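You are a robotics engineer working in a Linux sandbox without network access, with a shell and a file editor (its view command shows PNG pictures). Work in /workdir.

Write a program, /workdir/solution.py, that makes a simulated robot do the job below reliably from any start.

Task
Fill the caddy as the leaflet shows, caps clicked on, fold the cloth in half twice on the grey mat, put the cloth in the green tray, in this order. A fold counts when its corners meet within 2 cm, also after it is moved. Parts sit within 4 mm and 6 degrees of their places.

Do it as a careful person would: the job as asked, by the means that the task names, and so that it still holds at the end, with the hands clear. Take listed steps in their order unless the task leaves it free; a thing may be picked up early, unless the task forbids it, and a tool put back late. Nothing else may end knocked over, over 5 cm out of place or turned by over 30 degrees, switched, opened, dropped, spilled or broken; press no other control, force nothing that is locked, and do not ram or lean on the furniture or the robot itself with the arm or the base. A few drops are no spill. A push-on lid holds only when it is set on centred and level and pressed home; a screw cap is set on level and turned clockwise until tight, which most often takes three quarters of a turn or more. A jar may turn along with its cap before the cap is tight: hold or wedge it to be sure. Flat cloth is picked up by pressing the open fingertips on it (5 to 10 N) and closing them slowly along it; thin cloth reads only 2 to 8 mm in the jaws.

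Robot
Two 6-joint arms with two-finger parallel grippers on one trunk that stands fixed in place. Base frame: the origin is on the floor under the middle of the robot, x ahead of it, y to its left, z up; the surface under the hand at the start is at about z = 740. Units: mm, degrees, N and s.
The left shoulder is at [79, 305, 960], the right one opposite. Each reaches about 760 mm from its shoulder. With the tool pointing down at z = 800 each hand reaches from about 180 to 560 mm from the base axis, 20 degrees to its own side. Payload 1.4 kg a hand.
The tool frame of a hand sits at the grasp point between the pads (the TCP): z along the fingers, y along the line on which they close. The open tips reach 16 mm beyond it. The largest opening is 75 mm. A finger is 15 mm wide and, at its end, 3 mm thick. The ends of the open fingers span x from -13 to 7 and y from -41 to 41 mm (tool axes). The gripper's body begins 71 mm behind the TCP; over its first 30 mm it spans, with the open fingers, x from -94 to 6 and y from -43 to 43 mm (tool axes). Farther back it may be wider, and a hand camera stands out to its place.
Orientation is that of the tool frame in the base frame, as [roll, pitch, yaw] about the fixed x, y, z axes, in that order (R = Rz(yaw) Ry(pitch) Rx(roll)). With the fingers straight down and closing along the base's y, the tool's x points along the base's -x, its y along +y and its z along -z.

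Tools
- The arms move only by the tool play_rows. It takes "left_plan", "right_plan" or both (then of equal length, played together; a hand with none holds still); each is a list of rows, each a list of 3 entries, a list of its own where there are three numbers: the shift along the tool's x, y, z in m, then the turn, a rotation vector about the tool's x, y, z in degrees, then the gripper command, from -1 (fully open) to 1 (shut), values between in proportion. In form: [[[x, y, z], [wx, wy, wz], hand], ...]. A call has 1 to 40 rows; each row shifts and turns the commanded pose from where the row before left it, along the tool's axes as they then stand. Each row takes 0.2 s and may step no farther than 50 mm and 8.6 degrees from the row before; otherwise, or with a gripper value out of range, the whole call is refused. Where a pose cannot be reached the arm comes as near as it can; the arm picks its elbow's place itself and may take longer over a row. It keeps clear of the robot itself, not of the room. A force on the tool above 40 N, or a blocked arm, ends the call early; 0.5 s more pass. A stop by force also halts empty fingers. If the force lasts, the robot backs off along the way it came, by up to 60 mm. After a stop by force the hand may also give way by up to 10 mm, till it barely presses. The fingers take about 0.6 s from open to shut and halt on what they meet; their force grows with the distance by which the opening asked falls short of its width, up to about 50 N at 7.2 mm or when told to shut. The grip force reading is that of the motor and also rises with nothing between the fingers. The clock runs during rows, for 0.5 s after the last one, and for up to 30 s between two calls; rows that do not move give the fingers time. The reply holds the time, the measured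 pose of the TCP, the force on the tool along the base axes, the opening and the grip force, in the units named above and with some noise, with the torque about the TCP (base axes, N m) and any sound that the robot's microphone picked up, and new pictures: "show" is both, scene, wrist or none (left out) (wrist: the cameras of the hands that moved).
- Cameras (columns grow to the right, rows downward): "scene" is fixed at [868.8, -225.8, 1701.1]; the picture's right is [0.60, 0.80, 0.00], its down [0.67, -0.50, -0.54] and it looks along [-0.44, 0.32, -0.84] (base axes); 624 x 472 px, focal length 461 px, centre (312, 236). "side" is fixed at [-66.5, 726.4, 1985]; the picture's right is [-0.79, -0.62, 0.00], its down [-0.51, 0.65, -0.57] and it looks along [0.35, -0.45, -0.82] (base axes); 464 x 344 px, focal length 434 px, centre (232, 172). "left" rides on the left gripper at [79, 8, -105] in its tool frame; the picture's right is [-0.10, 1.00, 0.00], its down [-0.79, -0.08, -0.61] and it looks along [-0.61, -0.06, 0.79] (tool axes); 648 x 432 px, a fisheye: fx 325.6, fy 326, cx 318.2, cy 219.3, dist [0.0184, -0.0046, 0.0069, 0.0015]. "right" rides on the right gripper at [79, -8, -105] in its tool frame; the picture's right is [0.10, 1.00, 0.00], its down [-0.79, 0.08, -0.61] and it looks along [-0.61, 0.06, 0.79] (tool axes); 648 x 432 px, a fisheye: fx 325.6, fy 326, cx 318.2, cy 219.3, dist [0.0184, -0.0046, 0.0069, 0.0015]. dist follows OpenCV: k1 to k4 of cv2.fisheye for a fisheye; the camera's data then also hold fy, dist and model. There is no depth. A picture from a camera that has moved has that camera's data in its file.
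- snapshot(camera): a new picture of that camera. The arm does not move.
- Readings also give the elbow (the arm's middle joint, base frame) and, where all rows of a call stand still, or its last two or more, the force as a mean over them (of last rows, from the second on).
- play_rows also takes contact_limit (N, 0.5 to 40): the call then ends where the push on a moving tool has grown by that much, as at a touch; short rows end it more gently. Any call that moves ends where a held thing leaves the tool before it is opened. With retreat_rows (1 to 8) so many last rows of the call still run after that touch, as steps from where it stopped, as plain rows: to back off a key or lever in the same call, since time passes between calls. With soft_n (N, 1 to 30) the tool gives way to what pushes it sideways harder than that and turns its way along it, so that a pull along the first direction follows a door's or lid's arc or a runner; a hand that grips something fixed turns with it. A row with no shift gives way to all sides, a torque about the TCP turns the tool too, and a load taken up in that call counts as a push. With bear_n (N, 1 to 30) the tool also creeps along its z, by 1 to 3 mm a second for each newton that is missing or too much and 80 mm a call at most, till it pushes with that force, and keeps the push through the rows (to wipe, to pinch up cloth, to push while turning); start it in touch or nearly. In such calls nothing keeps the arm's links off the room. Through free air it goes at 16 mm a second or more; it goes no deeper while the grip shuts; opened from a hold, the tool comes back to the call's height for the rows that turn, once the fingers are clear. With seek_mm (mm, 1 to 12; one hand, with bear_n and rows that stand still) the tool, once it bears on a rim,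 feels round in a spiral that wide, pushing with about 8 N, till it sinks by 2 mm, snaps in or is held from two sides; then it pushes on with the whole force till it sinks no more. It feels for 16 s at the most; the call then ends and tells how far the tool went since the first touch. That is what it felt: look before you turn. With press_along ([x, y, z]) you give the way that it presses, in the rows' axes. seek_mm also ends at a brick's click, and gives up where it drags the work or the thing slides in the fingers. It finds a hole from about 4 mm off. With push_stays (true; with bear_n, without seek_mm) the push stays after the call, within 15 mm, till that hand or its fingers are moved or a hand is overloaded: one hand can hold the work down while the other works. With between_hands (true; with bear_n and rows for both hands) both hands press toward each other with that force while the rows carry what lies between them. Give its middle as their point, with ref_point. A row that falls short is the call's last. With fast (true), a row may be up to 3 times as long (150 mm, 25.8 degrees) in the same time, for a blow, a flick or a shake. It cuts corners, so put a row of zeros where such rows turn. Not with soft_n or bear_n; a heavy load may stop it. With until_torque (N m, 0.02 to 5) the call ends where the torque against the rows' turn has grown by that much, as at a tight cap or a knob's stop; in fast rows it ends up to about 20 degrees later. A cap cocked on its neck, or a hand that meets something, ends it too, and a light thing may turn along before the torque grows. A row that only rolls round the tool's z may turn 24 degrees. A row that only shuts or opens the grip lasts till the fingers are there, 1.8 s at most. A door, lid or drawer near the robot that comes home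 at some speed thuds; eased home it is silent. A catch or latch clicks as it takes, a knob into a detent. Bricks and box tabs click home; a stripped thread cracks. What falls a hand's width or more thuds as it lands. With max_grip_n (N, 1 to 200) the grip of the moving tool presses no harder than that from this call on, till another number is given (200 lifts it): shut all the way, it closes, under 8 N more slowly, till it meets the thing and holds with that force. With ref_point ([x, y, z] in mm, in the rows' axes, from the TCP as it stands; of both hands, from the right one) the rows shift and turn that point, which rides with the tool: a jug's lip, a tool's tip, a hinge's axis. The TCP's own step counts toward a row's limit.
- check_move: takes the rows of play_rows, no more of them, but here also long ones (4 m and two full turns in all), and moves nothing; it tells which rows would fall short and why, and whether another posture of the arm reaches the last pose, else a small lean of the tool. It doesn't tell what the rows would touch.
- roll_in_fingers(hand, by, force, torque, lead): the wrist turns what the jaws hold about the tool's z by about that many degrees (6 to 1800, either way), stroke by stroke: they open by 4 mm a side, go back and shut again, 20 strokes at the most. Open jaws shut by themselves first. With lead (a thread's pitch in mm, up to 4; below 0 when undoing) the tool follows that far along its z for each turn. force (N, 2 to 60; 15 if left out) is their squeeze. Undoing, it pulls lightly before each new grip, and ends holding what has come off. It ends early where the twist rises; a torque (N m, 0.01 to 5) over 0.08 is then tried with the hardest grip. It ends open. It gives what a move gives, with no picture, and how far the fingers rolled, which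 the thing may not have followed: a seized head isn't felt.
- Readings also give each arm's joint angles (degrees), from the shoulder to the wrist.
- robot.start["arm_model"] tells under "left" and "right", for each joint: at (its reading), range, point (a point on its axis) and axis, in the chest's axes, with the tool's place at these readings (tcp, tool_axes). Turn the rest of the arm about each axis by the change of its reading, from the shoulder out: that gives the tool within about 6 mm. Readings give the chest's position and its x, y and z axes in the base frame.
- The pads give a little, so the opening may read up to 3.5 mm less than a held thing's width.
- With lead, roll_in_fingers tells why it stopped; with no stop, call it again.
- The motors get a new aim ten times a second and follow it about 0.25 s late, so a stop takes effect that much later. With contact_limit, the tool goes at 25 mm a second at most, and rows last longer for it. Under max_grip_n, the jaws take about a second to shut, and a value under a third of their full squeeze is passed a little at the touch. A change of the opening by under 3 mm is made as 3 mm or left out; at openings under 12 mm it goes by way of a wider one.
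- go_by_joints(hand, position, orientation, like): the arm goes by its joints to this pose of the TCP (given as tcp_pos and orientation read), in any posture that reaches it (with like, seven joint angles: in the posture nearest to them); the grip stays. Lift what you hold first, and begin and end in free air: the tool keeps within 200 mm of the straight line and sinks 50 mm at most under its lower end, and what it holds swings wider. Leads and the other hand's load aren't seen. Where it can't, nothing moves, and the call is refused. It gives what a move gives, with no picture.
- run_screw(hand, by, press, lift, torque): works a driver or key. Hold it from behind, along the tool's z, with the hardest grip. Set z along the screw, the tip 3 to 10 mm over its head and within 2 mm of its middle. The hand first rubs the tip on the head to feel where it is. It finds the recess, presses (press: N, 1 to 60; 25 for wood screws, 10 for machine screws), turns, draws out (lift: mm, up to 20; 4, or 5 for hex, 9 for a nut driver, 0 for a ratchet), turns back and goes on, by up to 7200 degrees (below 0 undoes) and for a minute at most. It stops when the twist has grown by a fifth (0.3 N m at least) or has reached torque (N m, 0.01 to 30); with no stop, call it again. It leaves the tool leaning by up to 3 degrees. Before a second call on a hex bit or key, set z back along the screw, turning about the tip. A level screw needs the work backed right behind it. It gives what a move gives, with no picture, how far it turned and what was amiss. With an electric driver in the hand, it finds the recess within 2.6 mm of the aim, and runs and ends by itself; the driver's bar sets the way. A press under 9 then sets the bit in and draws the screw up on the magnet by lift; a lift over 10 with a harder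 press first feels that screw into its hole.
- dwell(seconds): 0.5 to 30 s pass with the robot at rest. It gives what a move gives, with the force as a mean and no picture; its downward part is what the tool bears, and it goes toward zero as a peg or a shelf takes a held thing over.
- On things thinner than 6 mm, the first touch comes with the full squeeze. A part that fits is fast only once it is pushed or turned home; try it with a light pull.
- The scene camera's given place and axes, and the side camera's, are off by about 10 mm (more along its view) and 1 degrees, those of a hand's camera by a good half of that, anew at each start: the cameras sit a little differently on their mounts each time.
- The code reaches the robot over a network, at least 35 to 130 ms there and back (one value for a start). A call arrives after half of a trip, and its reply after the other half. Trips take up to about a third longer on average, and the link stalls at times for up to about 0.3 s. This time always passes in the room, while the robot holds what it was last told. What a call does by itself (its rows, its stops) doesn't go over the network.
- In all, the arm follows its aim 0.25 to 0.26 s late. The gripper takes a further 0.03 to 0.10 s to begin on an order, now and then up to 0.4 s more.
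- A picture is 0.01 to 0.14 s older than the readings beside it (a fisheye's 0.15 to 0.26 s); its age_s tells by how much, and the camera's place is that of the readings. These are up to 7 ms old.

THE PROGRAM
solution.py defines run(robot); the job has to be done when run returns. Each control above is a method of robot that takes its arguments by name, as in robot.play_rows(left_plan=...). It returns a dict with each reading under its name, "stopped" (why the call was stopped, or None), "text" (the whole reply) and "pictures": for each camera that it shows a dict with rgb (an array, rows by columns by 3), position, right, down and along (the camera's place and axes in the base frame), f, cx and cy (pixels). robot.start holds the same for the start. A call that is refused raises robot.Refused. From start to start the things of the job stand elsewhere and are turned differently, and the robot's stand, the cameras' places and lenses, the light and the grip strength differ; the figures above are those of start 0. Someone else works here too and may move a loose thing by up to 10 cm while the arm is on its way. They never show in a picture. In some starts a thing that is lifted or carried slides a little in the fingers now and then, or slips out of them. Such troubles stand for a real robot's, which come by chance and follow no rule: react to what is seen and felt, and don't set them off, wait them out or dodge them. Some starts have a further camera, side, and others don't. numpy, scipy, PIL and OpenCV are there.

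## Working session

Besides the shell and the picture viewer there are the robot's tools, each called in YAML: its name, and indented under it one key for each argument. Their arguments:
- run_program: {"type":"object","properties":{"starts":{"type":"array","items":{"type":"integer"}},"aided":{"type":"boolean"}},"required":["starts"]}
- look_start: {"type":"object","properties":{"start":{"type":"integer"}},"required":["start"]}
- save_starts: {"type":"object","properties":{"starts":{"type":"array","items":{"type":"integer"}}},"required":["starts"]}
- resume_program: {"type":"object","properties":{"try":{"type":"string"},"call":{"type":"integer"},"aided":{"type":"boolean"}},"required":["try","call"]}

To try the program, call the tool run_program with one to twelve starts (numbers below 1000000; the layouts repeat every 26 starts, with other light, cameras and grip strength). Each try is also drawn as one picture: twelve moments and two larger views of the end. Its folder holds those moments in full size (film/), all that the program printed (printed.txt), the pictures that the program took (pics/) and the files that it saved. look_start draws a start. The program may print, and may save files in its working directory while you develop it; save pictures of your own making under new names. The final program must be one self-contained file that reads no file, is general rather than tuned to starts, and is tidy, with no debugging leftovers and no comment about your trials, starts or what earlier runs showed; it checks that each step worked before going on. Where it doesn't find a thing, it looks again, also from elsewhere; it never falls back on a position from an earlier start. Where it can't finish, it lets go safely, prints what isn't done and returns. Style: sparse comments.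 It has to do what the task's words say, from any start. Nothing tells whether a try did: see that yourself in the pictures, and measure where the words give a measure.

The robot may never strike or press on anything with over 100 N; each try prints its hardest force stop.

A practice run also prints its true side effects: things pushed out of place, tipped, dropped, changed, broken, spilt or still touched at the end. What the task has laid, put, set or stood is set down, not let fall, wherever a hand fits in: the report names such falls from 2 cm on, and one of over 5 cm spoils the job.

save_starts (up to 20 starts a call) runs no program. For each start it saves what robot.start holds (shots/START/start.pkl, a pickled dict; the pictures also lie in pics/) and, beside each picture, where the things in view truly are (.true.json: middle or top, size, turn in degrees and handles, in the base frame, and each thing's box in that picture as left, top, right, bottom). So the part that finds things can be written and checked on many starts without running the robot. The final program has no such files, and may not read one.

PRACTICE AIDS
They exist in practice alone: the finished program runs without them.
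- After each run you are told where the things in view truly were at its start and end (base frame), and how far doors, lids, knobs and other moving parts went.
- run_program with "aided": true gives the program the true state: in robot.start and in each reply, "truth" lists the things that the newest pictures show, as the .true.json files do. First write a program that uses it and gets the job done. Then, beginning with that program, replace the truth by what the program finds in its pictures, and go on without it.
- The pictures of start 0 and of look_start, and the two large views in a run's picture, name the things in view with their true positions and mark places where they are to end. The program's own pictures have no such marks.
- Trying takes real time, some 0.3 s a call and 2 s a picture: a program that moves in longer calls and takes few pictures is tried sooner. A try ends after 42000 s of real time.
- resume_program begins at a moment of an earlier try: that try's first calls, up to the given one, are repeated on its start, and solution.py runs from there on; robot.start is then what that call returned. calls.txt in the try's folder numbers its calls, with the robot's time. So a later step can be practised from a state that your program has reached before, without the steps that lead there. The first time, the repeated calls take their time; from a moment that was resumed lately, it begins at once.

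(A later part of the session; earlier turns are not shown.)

```bash
cd /workdir && cat src/l_pinch.py && cat var.sh cy.sh
```

```text
TIP = np.array([.75, 0, 16])
LEANS = range(-30, 61, 3)
HELD = .7
THICK = {1: 1.5, 2: 2.2, 4: 3.3}
PRESS = {1: (2, 8), 2: (1.5, 3.5), 4: (3.5, 10)}


def fingertip(R):
    """The lowest point of the shut fingers, in the tool's axes."""
    return TIP + np.multiply.outer(np.clip(R[..., 2, 0] / .1, -1, 1), [-6.25, 0, 0])


def slant(tool):
    return float(np.degrees(np.arccos(-tool.R[2, 2])))


def level(spot, z=MAT):
    return np.r_[spot[:2], z]


def cloth_corner(views, rough, one, other, z, radius=40.):
    """Where the cloth's edges that face the two directions meet near a spot; None if that is out of sight."""
    grid = Map(rough[0] - 2 * radius, rough[0] + 2 * radius, rough[1] - 2 * radius, rough[1] + 2 * radius, 1.)
    layers = tint(grid.layers(views, z), 'cloth')
    blue = cv2.morphologyEx(np.uint8(cv2.GaussianBlur(np.float32(consensus(layers)), (0, 0), .8) > .5), cv2.MORPH_OPEN, np.ones((3, 3), np.uint8))
    _, labels, stats, _ = cv2.connectedComponentsWithStats(blue)
    if stats[1:, 4].max(initial=0) < 500:
        return None
    points = grid.spots(z)[labels == 1 + stats[1:, 4].argmax()]
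    tip = points[(points @ (one + other)).argmax()]
    near = points[norm(points - tip) < 20] - tip
    corner = tip + one * np.percentile(near @ one, 99.5) + other * np.percentile(near @ other, 99.5)
    unseen = np.isnan(layers).all(0)[norm(grid.xy - corner[:2]) < 5]
    return None if unseen.any() or norm((corner - rough)[:2]) > radius else level(corner)


def blueness(view, spots):
    """The share of the spots in sight that have the cloth's colour."""
    seen = view.sees(spots)
    return float(np.sum(tint(sample(view.colour, view.pixels(spots)), 'cloth') * seen) / max(seen.sum(), 1))


class Pincher(Filler):
    """Picks up, carries and smooths cloth."""

    def tip(self, arm):
        return (arm.tool() * Pose(TIP)).p

    def ground(self, spot):
        return MAT if np.abs(self.mat.inv().carry(spot[None])[0, :2]).max() < MAT_HALF + 4 else TABLE

    def posture(self, arm, spot, way, facing, leans=LEANS, pitch=0., width=40., also=(), twists=(0,), apart=True, skip=()):
        """A pose that brings the fingertips to a spot, closing along the way, tilted and twisted as little as reach and room allow.

        The same axes must also serve at the given shifts from the spot."""
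        leaned, pitched, twisted = np.array(list(product(leans, range(-39, 64, 3), twists)), float).T
        R = turn(np.outer(twisted, UP)) @ turn(np.outer(-leaned, np.cross(UP, way))) @ aim(bearing(way) + 90 * facing, pitched)
        tools = Pose(spot - R @ TIP + 6.25 * np.abs(R[:, 2, :1]) * UP, R)
        cost = leaned ** 2 + .4 * (pitched - pitch) ** 2 + .5 * twisted ** 2 + (twisted / 6.5) ** 4
        joints = [arm.joints(tools.shifted(shift)) for shift in [0 * UP, *also]]
        good = np.nonzero(np.all([slack(q) >= 4 for q in joints], 0))[0]
        good = good[np.argsort(cost[good])][:800]
        for q in joints * bool(len(good)):
            balls = arm.balls(q[good], width)
            height = np.where(balls[..., 3] > 0, balls[..., 2] - balls[..., 3] - MAT - 15, np.inf).min(-1)
            room = np.minimum(gap(self.obstacles(arm, skip)[1:], balls, 15), height + 5)
            if apart:
                room = np.minimum(room, gap(self.other(arm).solids(), balls, 55) - 40)
            cost[good] += np.where(room > 4, 3 * (15 - room) ** 2, np.inf)
        if np.isinf(cost[good].min(initial=np.inf)):
            raise Stuck('the cloth is out of reach')
        return tools[good[cost[good].argmin()]]

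    def carry(self, vias, step=15., width=None, free=True):
        """Takes each arm straight from pose to pose, all in step, while the fingers may open to a width."""
        paths, last = {arm: [] for arm in vias}, {arm: arm.tool() for arm in vias}
        for goals in zip(*vias.values()):
            n = int(max(max(norm(goal.p - last[arm].p) / step, norm(turn_of(last[arm].R.T @ goal.R)) / 5) for arm, goal in zip(vias, goals))) + 1
            for arm, goal in zip(vias, goals):
                path = arm.joints(last[arm].toward(goal, np.arange(n + 1) / n))
                paths[arm] += list((path if slack(path).min() > -3 else np.linspace(path[0], path[-1], n + 1))[1:])
                last[arm] = goal
        if width is None:
            self.follow({arm: np.array(path) for arm, path in paths.items()}, free)
        else:
            self.play({arm: arm.orders(path) for arm, path in paths.items()}, [arm.grip] + [jaw(opening) for opening in np.linspace(13, width, len(paths[arm]) - 1)])

    def touch(self, arm, tool, force, point=None):
        """Lowers the fingertips to a pose and presses with them."""
        point = fingertip(tool.R) if point is None else point
        self.glide(arm, tool.shifted(12 * UP))
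        self.settle(arm, tool.p + tool.R @ point + 10 * UP, point, 1.2)
        self.nudge(arm, -11 * UP, point, free=False)
        self.play({arm: np.linspace(arm.order, self.bearing_on(arm, force, point), 4)[1:]})

    def sideways(self, arm, shift):
        """The change of the motor orders that shifts the fingertips a little."""
        return np.r_[np.linalg.solve(arm.levers(fingertip(arm.tool().R))[:, :3], shift), 0, 0, 0]

    def astride(self, arm, edge, way, facing, depth, layers, out=6.):
        """The pose with one fingertip so far outside an edge, and the other so deep on the cloth."""
        outer, inner = self.ground(edge - out * way), self.ground(edge + depth * way) + THICK[layers]
        spot = level(edge + way * (depth - out) / 2, (outer + inner) / 2)
        return self.posture(arm, spot, way, facing, [np.degrees((inner - outer) / (depth + out))], width=depth + out, also=[40 * UP, way * (depth + out) / 2])

    def rise(self, arm, height=35.):
        goal = self.tip(arm) + height * UP
        for _ in range(3):
            with suppress(Slipped):
                return self.nudge(arm, goal - self.tip(arm), TIP, 3)

    def hover(self, arm, tool, width):
        self.grip([arm], width, 4, max_grip_n=200)
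        self.travel(arm, arm.joints(tool.shifted(40 * UP)))

    def pat(self, arm, spot, force=3.5):
        tool = self.posture(arm, spot, np.cross(unit(level(spot - SHOULDER[arm.side], 0)), UP), 1, range(-30, 31, 6), width=0,
                            also=[40 * UP], twists=range(-90, 91, 30))
        self.hover(arm, tool, 0)
        self.touch(arm, tool, -force * UP)
        self.relax(arm)
        self.rise(arm)

    def scoop(self, arm, tool, way, layers):
        """The inner finger holds the cloth down while the outer one sweeps the edge up against it; tells whether that caught it.

        The hand's lean keeps the outer finger on the ground, also up the mat's edge."""
        self.touch(arm, tool, PRESS[layers] @ np.array([way, -UP]))
        self.fingers(arm, way)  # dev
        widths, tool = np.r_[np.linspace(arm.opening, 13, int(arm.opening / 5)), 0, 0, 0], arm.tool()
        pin = self.tip(arm) + way * arm.opening / 2
        drops = [self.ground(pin) + THICK[layers] - self.ground(pin - (width - 6 * (width < widths[0])) * way) for width in widths]
        leans = np.degrees(drops / np.maximum(widths, 16) - drops[0] / widths[0]).clip(max=90 * (layers > 1))
        tools = Pose(pin - np.outer(widths / 2, way), turn(np.outer(leans, np.cross(way, UP))) @ tool.R) * Pose(-TIP)
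        changes = arm.joints(tools) - arm.joints(tool)
        if not np.isfinite(changes).all():
            changes = np.outer((widths[0] - widths) / 2, self.sideways(arm, way))
        with suppress(Slipped):
            self.play({arm: arm.order + changes[1:]}, [arm.grip] + [jaw(width) for width in widths[1:-1]])
        self.fingers(arm, way)  # dev
        arm.grasp = self.tip(arm)
        with suppress(Slipped):
            self.relax(arm)
        return arm.opening > HELD

    def straddle(self, arm, tool):
        """Both fingers slide over the ground and gather what lies between them; tells whether they hold it."""
        self.touch(arm, tool, -7 * UP)
        self.play({arm: np.linspace(arm.order, self.bearing_on(arm, -K('f4', 3.5) * UP, fingertip(tool.R)), 3)[1:]})
        self.fingers(arm, tool.R[:, 1])  # dev
        widths = np.r_[np.linspace(arm.opening, 13, int(arm.opening / 6))[1:], 0, 0]
        with suppress(Slipped):
            self.play({arm: [arm.order] * len(widths)}, [jaw(width) for width in widths])
        self.fingers(arm, tool.R[:, 1])  # dev
        with suppress(Slipped):
            self.relax(arm)
        return HELD < arm.opening < 9
#!/bin/bash
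# var.sh FROM 'variants' builds...
echo "$1" > tmp/from; echo "$2" > tmp/variants; rm -rf tmp/lock; mkdir tmp/lock; shift 2; python3 build.py "$@"
#!/bin/bash
# cy.sh RUN : one or two lines per start
python3 - $1 <<'PY'
import sys,glob,re
for d in sorted(glob.glob(f'runs/{sys.argv[1]}_start*'),key=lambda d:int(d.split('start')[1].split('_')[0])):
    out=d.split('start')[1]+':'
    for l in open(d+'/out.txt',errors='ignore').read().split('\n'):
        l=re.sub(r' +',' ',l).strip();l=re.sub(r'([\[,|]) ',r'\1',l);w=l.split(' ')[0]
        if w=='VARIANT' and '{}' not in l: out+=' '+re.sub(r"[' :{}]|steps.*?\],?",'',l[8:])
        if w=='pinch': m=re.match(r'pinch (.)\w+ tilt (\S+) .* opening (\S+)',l);out+=' %s%s/%s'%m.groups()
        if w in('FOLD_ONCE','FOLD_AGAIN','STOW'):
            p=l.split('|');out+=' '+{'FOLD_ONCE':'F1','FOLD_AGAIN':'F2'}.get(w,w)+' '+'|'.join(p[1:-1])
        if w in('FOLD_AGAIN','lifted','down','freed','apart','STOW') and 'SPREAD' in l:
            m=re.search(r'SPREAD (\d+) xy (\d+) top (\S+)',l);out+=' %s%s'%(w[0] if w.islower() else 'S',m[1])+('' if w.islower() else ' t'+m[3])
        if w in('.up','.free'): out+=' '+w+' '+l.split('#')[1]
        if w in('STUCK','Traceback'): out+=' '+l[:50]
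    print(out)
PY
```

```bash
cd /workdir && cat dev/cdbg.py dev/cgo.py dev/full.py src/n_run.py dev/sp.py
```

```text
def _corners(self):
    T = self.robot.truth
    if 'cloth' not in T or 'grey mat' not in T: return None
    m = T['grey mat']['top']; C = (self.mat * flat(m[0], m[1], MAT).inv()).carry(np.array(T['cloth']['own_corners'], float))
    if not hasattr(self, 'c0'): self.c0 = int(np.argmax(C[:, 1] - C[:, 0]))
    return np.roll(C, -self.c0, 0)[::-1 if hasattr(self, 'flipped') else 1]
def _tell(self, tag, seen=None, view=None):
    C = _corners(self); s = ''
    if view is not None: cv2.imwrite('v_%03d_%s.jpg' % (self.robot.n, tag.replace(' ', '-')), view.rgb[..., ::-1])
    if C is None: return log(tag, self.robot.n, seen)
    f = lambda c: '%4.0f,%4.0f,%3.0f|' % tuple(c @ getattr(self, 'turned', np.eye(3))); t = self.robot.truth['cloth']
    if seen is not None: s = 'err ' + ' '.join('%.1f,%.1f' % tuple((p - C[norm(C - p).argmin()])[:2]) for p in np.atleast_2d(seen))
    elif view is not None and tag[:3] in ('nea', 'far', 'end'): s = 'UNSEEN'
    two = norm(C[0] - C[1]) < 150
    log('%-12s %3d c3 %s' % (tag, self.robot.n, f(self.mat.inv().carry(C[3:])[0])), f(C[0] - C[2 if two else 3]), *((f(C[1] - C[2]), f(C[3] - C[2]), 'SPREAD %.0f xy %.0f' % (max(norm(p - q) for p, q in combinations(C, 2)), max(norm((p - q)[:2]) for p, q in combinations(C, 2)))) if two else (f(C[1] - C[2]), '%.0f %.0f' % (norm(C[0] - C[1]), norm(C[2] - C[3])))),
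        'top %.0f' % (t['top_z'] - MAT), '%.1f %.1f' % (self.left.opening, self.right.opening), s)
def _fingers(self, arm, way):
    T = arm.tool(); f = T.carry(fingertip(T.R) + np.array([[0, 1, 0], [0, -1, 0]]) * arm.opening / 2); f = f[np.argsort(f @ way)]
    if arm.opening > 15: self._f0 = f
    else: log('     pinch', arm.side, 'tilt %.0f z %.1f %.1f -> %.1f inner slid %.1f opening %.1f' % (np.degrees(np.arccos(-T.R[2, 2])), *(self._f0[:, 2] - MAT), f[0, 2] - MAT, (f[1] - self._f0[1]) @ way, arm.opening))
Motion.tell, Motion.fingers, Motion.corners = _tell, _fingers, _corners
_K = {}
def K(name, default): return _K.get(name, default)
def pick_variant():
    V = eval(open('/workdir/tmp/variants').read()); k = 0
    while True:
        try: os.mkdir('/workdir/tmp/lock/%d' % k); break
        except FileExistsError: k += 1
    _K.update(V[k % len(V)]); log('VARIANT', _K)

def _say(self, tag, arm, corner, way):
    C = _corners(self)
    if C is None: return
    F = np.array([way, np.cross(UP, way), UP]); C = (C[[2, 1, 0, 3] if norm(C[0] - C[1]) < 150 else [3, 0]] - corner) @ F.T
    T = arm.tool(); f = T.carry(fingertip(T.R) + np.array([[0, 1, 0], [0, -1, 0]]) * arm.opening / 2); f = (f[np.argsort(f @ way)] - corner) @ F.T
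    log('.%-6s' % tag, '%.0f %.0f %.1f %.1f #' % (*f[0], f[1, 2]), '|'.join('%.0f %.0f %.0f' % tuple(c) for c in C), arm.opening)
Motion.say = _say
def _trial(b):
    arm = b.right; corner, edges = b.stack; depth = K('depth', 42); way = -unit(sum(edges)); b.shot('x'); C = b.corners(); corner = level(C[2])
    say = lambda tag: (cv2.imwrite('v_%03d_%s.jpg' % (b.robot.n, tag), b.look(arm).rgb[..., ::-1]), b.say(tag, arm, corner, way))
    out = 5 - min((C - corner) @ way); arm.facing = -1
    tool = b.astride(arm, corner, way, -1, depth, 4, out)
    b.hover(arm, tool, depth + out); say('before'); b.scoop(arm, tool, way, 4)
    b.carry({arm: [arm.tool().shifted(22 * UP + 5 * way), b.holding(arm, level(arm.grasp + 15 * way, MAT + 50), way)]}, 12); say('up')
    if b.corners()[:, 2].min() < MAT + 25: raise Stuck('missed')
    spot = level(arm.grasp + 280 * way)
    b.carry({arm: [b.holding(arm, spot - back * way + up * UP, way) for back, up in [(245, 125), (190, 230), (170, 200), (130, 160), (80, 105), (35, 45), (15, 22)]]}, 12)
    b.unroll({arm: (spot, way)}, depth, 4, 3); corner = spot; say('free')
Folder.trial = _trial
def run(robot):
    robot = Rec(robot); t0 = time.time(); S = os.getcwd().split('start')[-1].split('_')[0]; f = '/workdir/tmp/cal/%s.pkl' % S
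    try:
        pick_variant(); THICK.update(K('thick', {})); PRESS.update(K('press', {}))
        if robot.start['clock'] > 1: b = restore(Folder, robot); b.__dict__.setdefault('snaps', 0)
        elif os.path.exists(f):
            b = Folder.__new__(Folder); b.__dict__.update(undump(f, robot)); b.__dict__.setdefault('snaps', 0)
            for a in b.arms: a.lead[:] = 0; a.grip = -1.; a.read(robot.start); a.order = a.q.copy()
            b.park(b.right); b.park(b.left)
        else: b = Folder(robot); b.calibrate(); dump(b.__dict__, f)
        if not b.things:
            b.furnish()
            if b.bottle.pose.p[1] < b.mat.p[1] + 275: b.find(b.caddy); b.place(b.bottle); b.park(b.left); b.park(b.right); log('CLEARED')
        b.fixtures[0] = box(-2000, 2000, -2000, 2000, 0, TABLE + 22); stage = getattr(b, 'stage', 0)
        for k, name in enumerate(K('steps', ['fold_once', 'fold_again', 'stow'])):
            if k < stage: continue
            getattr(b, name)(); b.park(b.left); b.park(b.right); b.shot(name); b.tell(name.upper()); b.stage = k + 1; checkpoint(b, name.replace('_', '-'))
    except Stuck as e: log('STUCK', e)
    except Exception: print(traceback.format_exc()[-300:]); log(traceback.format_exc())
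    print('calls', robot.n, 'real %.0f' % (time.time() - t0))
def run(robot):
    robot = Rec(robot); t0 = time.time()
    try:
        pick_variant()
        b = restore(Job, robot) if robot.start['clock'] > 1 else Job(robot); stage = getattr(b, 'step', 0)
        for k, name in enumerate(K('steps', ['survey', 'fill', 'fold_once', 'fold_again', 'stow'])):
            if k < stage: continue
            getattr(b, name)(); b.clear_off(); b.shot(name); b.step = k + 1
            if k > 1: b.tell(name.upper())
            checkpoint(b, name.replace('_', '-'))
    except Stuck as e: log('STUCK', e); print('STUCK', e); b.give_up()
    except Exception: print(traceback.format_exc()[-300:]); log(traceback.format_exc())
    print('calls', robot.n, 'real %.0f' % (time.time() - t0))
class Job(Folder):
    def survey(self):
        self.calibrate()
        self.furnish()

    def clear_off(self):
        for arm in self.arms:
            with suppress(Stuck):
                self.park(arm)
        self.park(self.left)

    def give_up(self):
        """Sets down whatever the hands hold, and takes them away."""
        self.rescue()
        arms = [arm for arm in self.arms if not arm.held and HELD < arm.opening < 9]
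        with suppress(Stuck):
            if arms:
                self.carry({arm: [arm.tool().shifted((MAT + 35 - self.tip(arm)[2]) * UP)] for arm in arms})
        for arm in arms:
            with suppress(Stuck):
                self.grip([arm], 40, 4)
                self.rise(arm)
        with suppress(Stuck):
            self.clear_off()


def run(robot):
    job = Job(robot)
    steps = {'finding the things': job.survey, 'filling the caddy': job.fill, 'the first fold': job.fold_once,
             'the second fold': job.fold_again, 'putting the cloth into the tray': job.stow}
    for k, step in enumerate(steps.values()):
        try:
            step()
            job.clear_off()
        except Stuck as trouble:
            job.give_up()
            print(f'Stopped, as {trouble}. Not done: ' + ', '.join(list(steps)[k:]))
            return
    print('Done')
def run(robot):
    robot = Rec(robot)
    try:
        pick_variant(); b = restore(Folder, robot); arm = b.right; corner, edges = b.stack
        for trial in K('trials', [{}]):
            way = rot(2, trial.get('twist', -25)) @ -unit(sum(edges)); b.look(arm) if 'cloth' in robot.truth else b.shot('x')
            corner = level(b.corners()[2]); say = lambda tag: (cv2.imwrite('v_%03d_%s.jpg' % (robot.n, tag), b.look(arm).rgb[..., ::-1]), b.say(tag, arm, corner, way)); log(trial)
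            facing, width = trial.get('facing', -1), trial.get('width', 66)
            def pose(on, up, lean, width=width):
                R = turn(-lean * np.cross(UP, way)) @ aim(bearing(way) + 90 * facing, 0)
                return Pose(corner + on * way + up * UP - R @ (TIP - [0, np.sign(R[:, 1] @ way) * width / 2, 0]), R)
            path = trial.get('path', [(13, 5, 10), (19, 10, 22), (25, 13, 36), (31, 15, 48), (48, 14, 48)])
            log('slack', [round(float(slack(arm.joints(pose(*p))))) for p in path])
            tool = pose(-8, 0, 8); point = TIP - [0, np.sign(tool.R[:, 1] @ way) * width / 2, 0]
            b.hover(arm, tool, width); b.touch(arm, tool, way - 2 * UP, point); say('touch')
            z0 = arm.tool().carry(point[None])[0, 2] - MAT
            b.play({arm: arm.order + np.outer([4, 8, 12, 16], b.sideways(arm, way))}); say('push')
            b.carry({arm: [pose(8, z0, 8)]}, 2, free=False); say('ease')
            for p in path: b.carry({arm: [pose(p[0], p[1] + z0, p[2])]}, 3, free=False); say('lift')
            widths = np.r_[np.linspace(arm.opening, 13, 9)[1:], 0, 0]
            with suppress(Slipped): b.play({arm: arm.orders([arm.joints(pose(p[0], p[1] + z0, p[2], w)) for w in widths])}, [jaw(w) for w in widths])
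            say('closed'); low = arm.tool(); b.carry({arm: [low.shifted(50 * UP + 10 * way)]}); say('up')
            b.carry({arm: [low]}); b.carry({arm: [pose(*p, 40)]}, 5, 40); b.carry({arm: [pose(-15, 15, p[2], 40), pose(-20, 60, 20, 40)]}, 8); say('free')
    except Exception: print(traceback.format_exc()[-300:]); log(traceback.format_exc())
```

```bash
cd /workdir && cp dev/old11_cloth.txt src/m_cloth.py
./cy.sh 126; ./cy.sh 127 | cut -c1-200; cat dev/rec.py | cut -c1-220 | head -60; cat cv.sh; grep -n "def aim" -A5 src/*.py
```

```text
0: l7/1.9 r2/2.5 F1 -1,-6,2|-7,6,10 l8/2.3 F2 7,-2,3|0,-3,2|-10,8,6 S20 t36 r9/4.2 l33 r9/4.8 l29 r9/4.6 l23 STUCK the four corners could not be picked up
3: l5/1.7 r4/1.7 F1 -5,-8,2|-9,3,10 l8/2.8 F2 -3,7,11|-7,4,10|-13,14,14 S24 t31 r9/2.8 l31 d264 f266 STOW -9,3,6|-2,-1,7|-111,243,11 S267 t58
4: l2/1.5 r2/2.1 F1 -4,-9,2|-8,2,10 l10/3.2 F2 5,4,7|2,-1,7|-7,7,10 S14 t22 r9/5.3 l30 r9/4.6 l23 d25 f28 STOW 19,-0,0|16,3,0|22,18,4 S29 t56
12: l2/1.6 r2/2.0 F1 -4,-8,2|-6,3,9 l9/2.0 F2 1,-1,5|1,-8,5|-3,2,7 S11 t18 r11/11.7 STUCK a pose is out of reach
14: l2/2.0 r3/2.5 F1 -4,-8,2|-5,4,10 l8/2.8 F2 2,4,6|0,-1,6|-8,8,10 S15 t21 r9/3.7 l16 r9/3.8 l17 r9/4.4 l16 STUCK the four corners could not be picked up
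23: l1/0.0 r2/2.4 l4/3.4 F1 5,-36,11|-9,28,12 r24/1.2 F2 -64,119,13|2,20,11 r8/2.4 l145 r9/3.4 l146 STOW -2,-0,13|4,8,3
0: l7/1.9 r1/1.9 l1/1.9 r2/1.7 F1 -7,0,15|5,5,1 l9/2.1 l9/2.3 F2 2,-6,0|5,6,1|-8,5,14 S20 t32 r18/2.1 l60 STUCK missed
4: l1/2.1 r1/1.9 l1/2.5 r1/0.0 r1/2.1 F1 -4,-7,15|-5,-5,-1 l11/2.1 l11/1.7 l11/3.0 F2 -1,-0,6|1,0,2|-24,15,2 S30 t37 r17/1.7 l56 STUCK missed
14: l1/2.2 r3/2.5 l1/1.9 r2/1.6 r1/2.6 F1 3,-23,14|8,-19,4 l9/1.4 STUCK a straight move is out of reach
import pickle, time, os, traceback, glob, io
np.set_printoptions(precision=1, suppress=True, linewidth=200)
class Rec:
    def __init__(self, robot, n0=0):
        self._r = robot; self.n = n0; self.start = robot.start; self.Refused = robot.Refused
        self._f = open('log.pkl', 'wb'); self._t = open('text.txt', 'w'); self.truth = {}; self.last = robot.start
        self._save('start', {}, robot.start)
    def _save(self, name, kw, r):
        r2 = dict(r)
        r2['pictures'] = {k: {**{a: b for a, b in v.items() if a != 'rgb'}, 'png': cv2.imencode('.png', v['rgb'])[1]} for k, v in r.get('pictures', {}).items()} if name == 'start' else list(r.get('pictures', {}))
        pickle.dump((self.n, name, kw, r2), self._f); self._f.flush()
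        for t in r.get('truth') or []:
            o = self.truth.get(t['name']); self.truth[t['name']] = t; c = lambda t: np.array(t.get('centre') or t.get('top') or [0, 0, 0], float)
            if o and norm(c(t) - c(o)) > 7 and abs(c(t)[2] - c(o)[2]) < 2 and t['name'] != 'cloth' and c(t)[2] < 812: log('   JUMP', self.n, t['name'], c(o), c(t))
        extra = [l for l in r.get('text', '').split('\n') if l and not l.startswith(('left_', 'right_', 'chest', 'clock', 'left joints', 'right joints'))]
        print(self.n, name, {k: (len(v) if k.endswith('plan') else v) for k, v in kw.items()}, r.get('clock'), r.get('stopped'), extra, file=self._t, flush=True)
    def __getattr__(self, name):
        f = getattr(self._r, name)
        def g(**kw):
            self.n += 1
            r = f(**kw); self._save(name, kw, r)
            if 'clock' in r and name != 'check_move': self.last = r
            return r
        return g
_out = []
def log(*a):
    if not _out: _out.append(open('out.txt', 'w'))
    print(*a, file=_out[0], flush=True)
Solid.pad = 0.
def _png(b): return cv2.imdecode(b, 1)
def _blank(c): return c.__new__(c)
class _P(pickle.Pickler):
    def __init__(s, f):
        super().__init__(f); s.names = {id(v): k for k, v in globals().items() if isinstance(v, (type, Shape)) and k[0] != '_' or k in ('_png', '_blank')}
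    def persistent_id(s, o):
        if isinstance(o, Rec): return 'robot'
        if isinstance(o, View) : o.__dict__.pop('colour', None); o.__dict__.pop('dullness', None); o.__dict__.pop('clear', None)
        return s.names.get(id(o))
def dump(o, path):
    with open(path, 'wb') as f: _P(f).dump(o)
def undump(path, robot=None):
    class U(pickle.Unpickler):
        def persistent_load(s, k): return robot if k == 'robot' else globals()[k]
    return U(open(path, 'rb')).load()
def checkpoint(bench, tag=''):
    r = bench.robot
    dump(bench.__dict__, 'ck_%d_%s_%s.pkl' % (r.n, tag, r.last.get('clock'))); log('checkpoint', r.n, tag)
def restore(cls, robot):
    st = robot.start; best = None
    for f in sorted(glob.glob('/workdir/runs/' + open('/workdir/tmp/from').read().strip() + '*/ck_*.pkl')):
        if abs(float(f[:-4].split('_')[-1]) - st['clock']) > 15: continue
        d = undump(f, robot)
        miss = sum(np.abs(a.q - joints_of(st, a.side)).max() for a in d['arms']) + abs(float(f[:-4].split('_')[-1]) - st['clock']) - 9 * (os.path.exists('/workdir/tmp/from') and '/' + open('/workdir/tmp/from').read().str
        if best is None or miss <= best[0]: best = miss, f, d
    b = cls.__new__(cls); b.__dict__.update(best[2]); robot.n = int(os.path.basename(best[1]).split('_')[1]); log('restored', best[1], best[0])
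    return b
#!/bin/bash
# cv.sh cols globs... : montage of scene crops (round the cloth) and wrist pictures
python3 - "$@" <<'PY'
import glob,cv2,sys,numpy as np
from mont import mont
F=[f for g in sys.argv[2:] for f in sorted(glob.glob('runs/'+g),key=lambda f:(f.split('/')[1],f.split('/')[-1][2:]))];ims=[]
for f in F:
    im=cv2.imread(f)
    if '/s_' in f:
        b,g,r=np.moveaxis(im.astype(float),-1,0);n,_,st,c=cv2.connectedComponentsWithStats(np.uint8((b>1.5*r)&(b>1.1*g)&(b>40)));k=1+st[1:,4].argmax() if n>1 else 0;w=int(max(st[k,2],st[k,3],90)*.7)
        x,y=int(st[k,0]+st[k,2]/2),int(st[k,1]+st[k,3]/2);im=cv2.resize(cv2.copyMakeBorder(im,w,w,w,w,0)[y:y+2*w,x:x+2*w],(300,300),interpolation=cv2.INTER_CUBIC)
    else: im=cv2.resize(im[0:400,124:524],(300,300))
    ims.append(np.uint8(255*(im/255.)**.8))
mont(ims,int(sys.argv[1]),'tmp/a.png',1,[f[5:8]+'.'+f.split('/')[1].split('start')[1]+f.split('/')[-1][1:-4] for f in F])
PY
src/a_kin.py:58:def aim(azimuth, pitch=0., lean=0.):
src/a_kin.py-59-    """Tool axes: fingers down, swung forward by pitch and sideways by lean, facing azimuth."""
src/a_kin.py-60-    return rot(2, azimuth) @ rot(0, lean) @ rot(1, -pitch) @ np.diag([-1., 1., -1.])
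src/a_kin.py-61-
src/a_kin.py-62-
src/a_kin.py-63-def chain(side, q):
```

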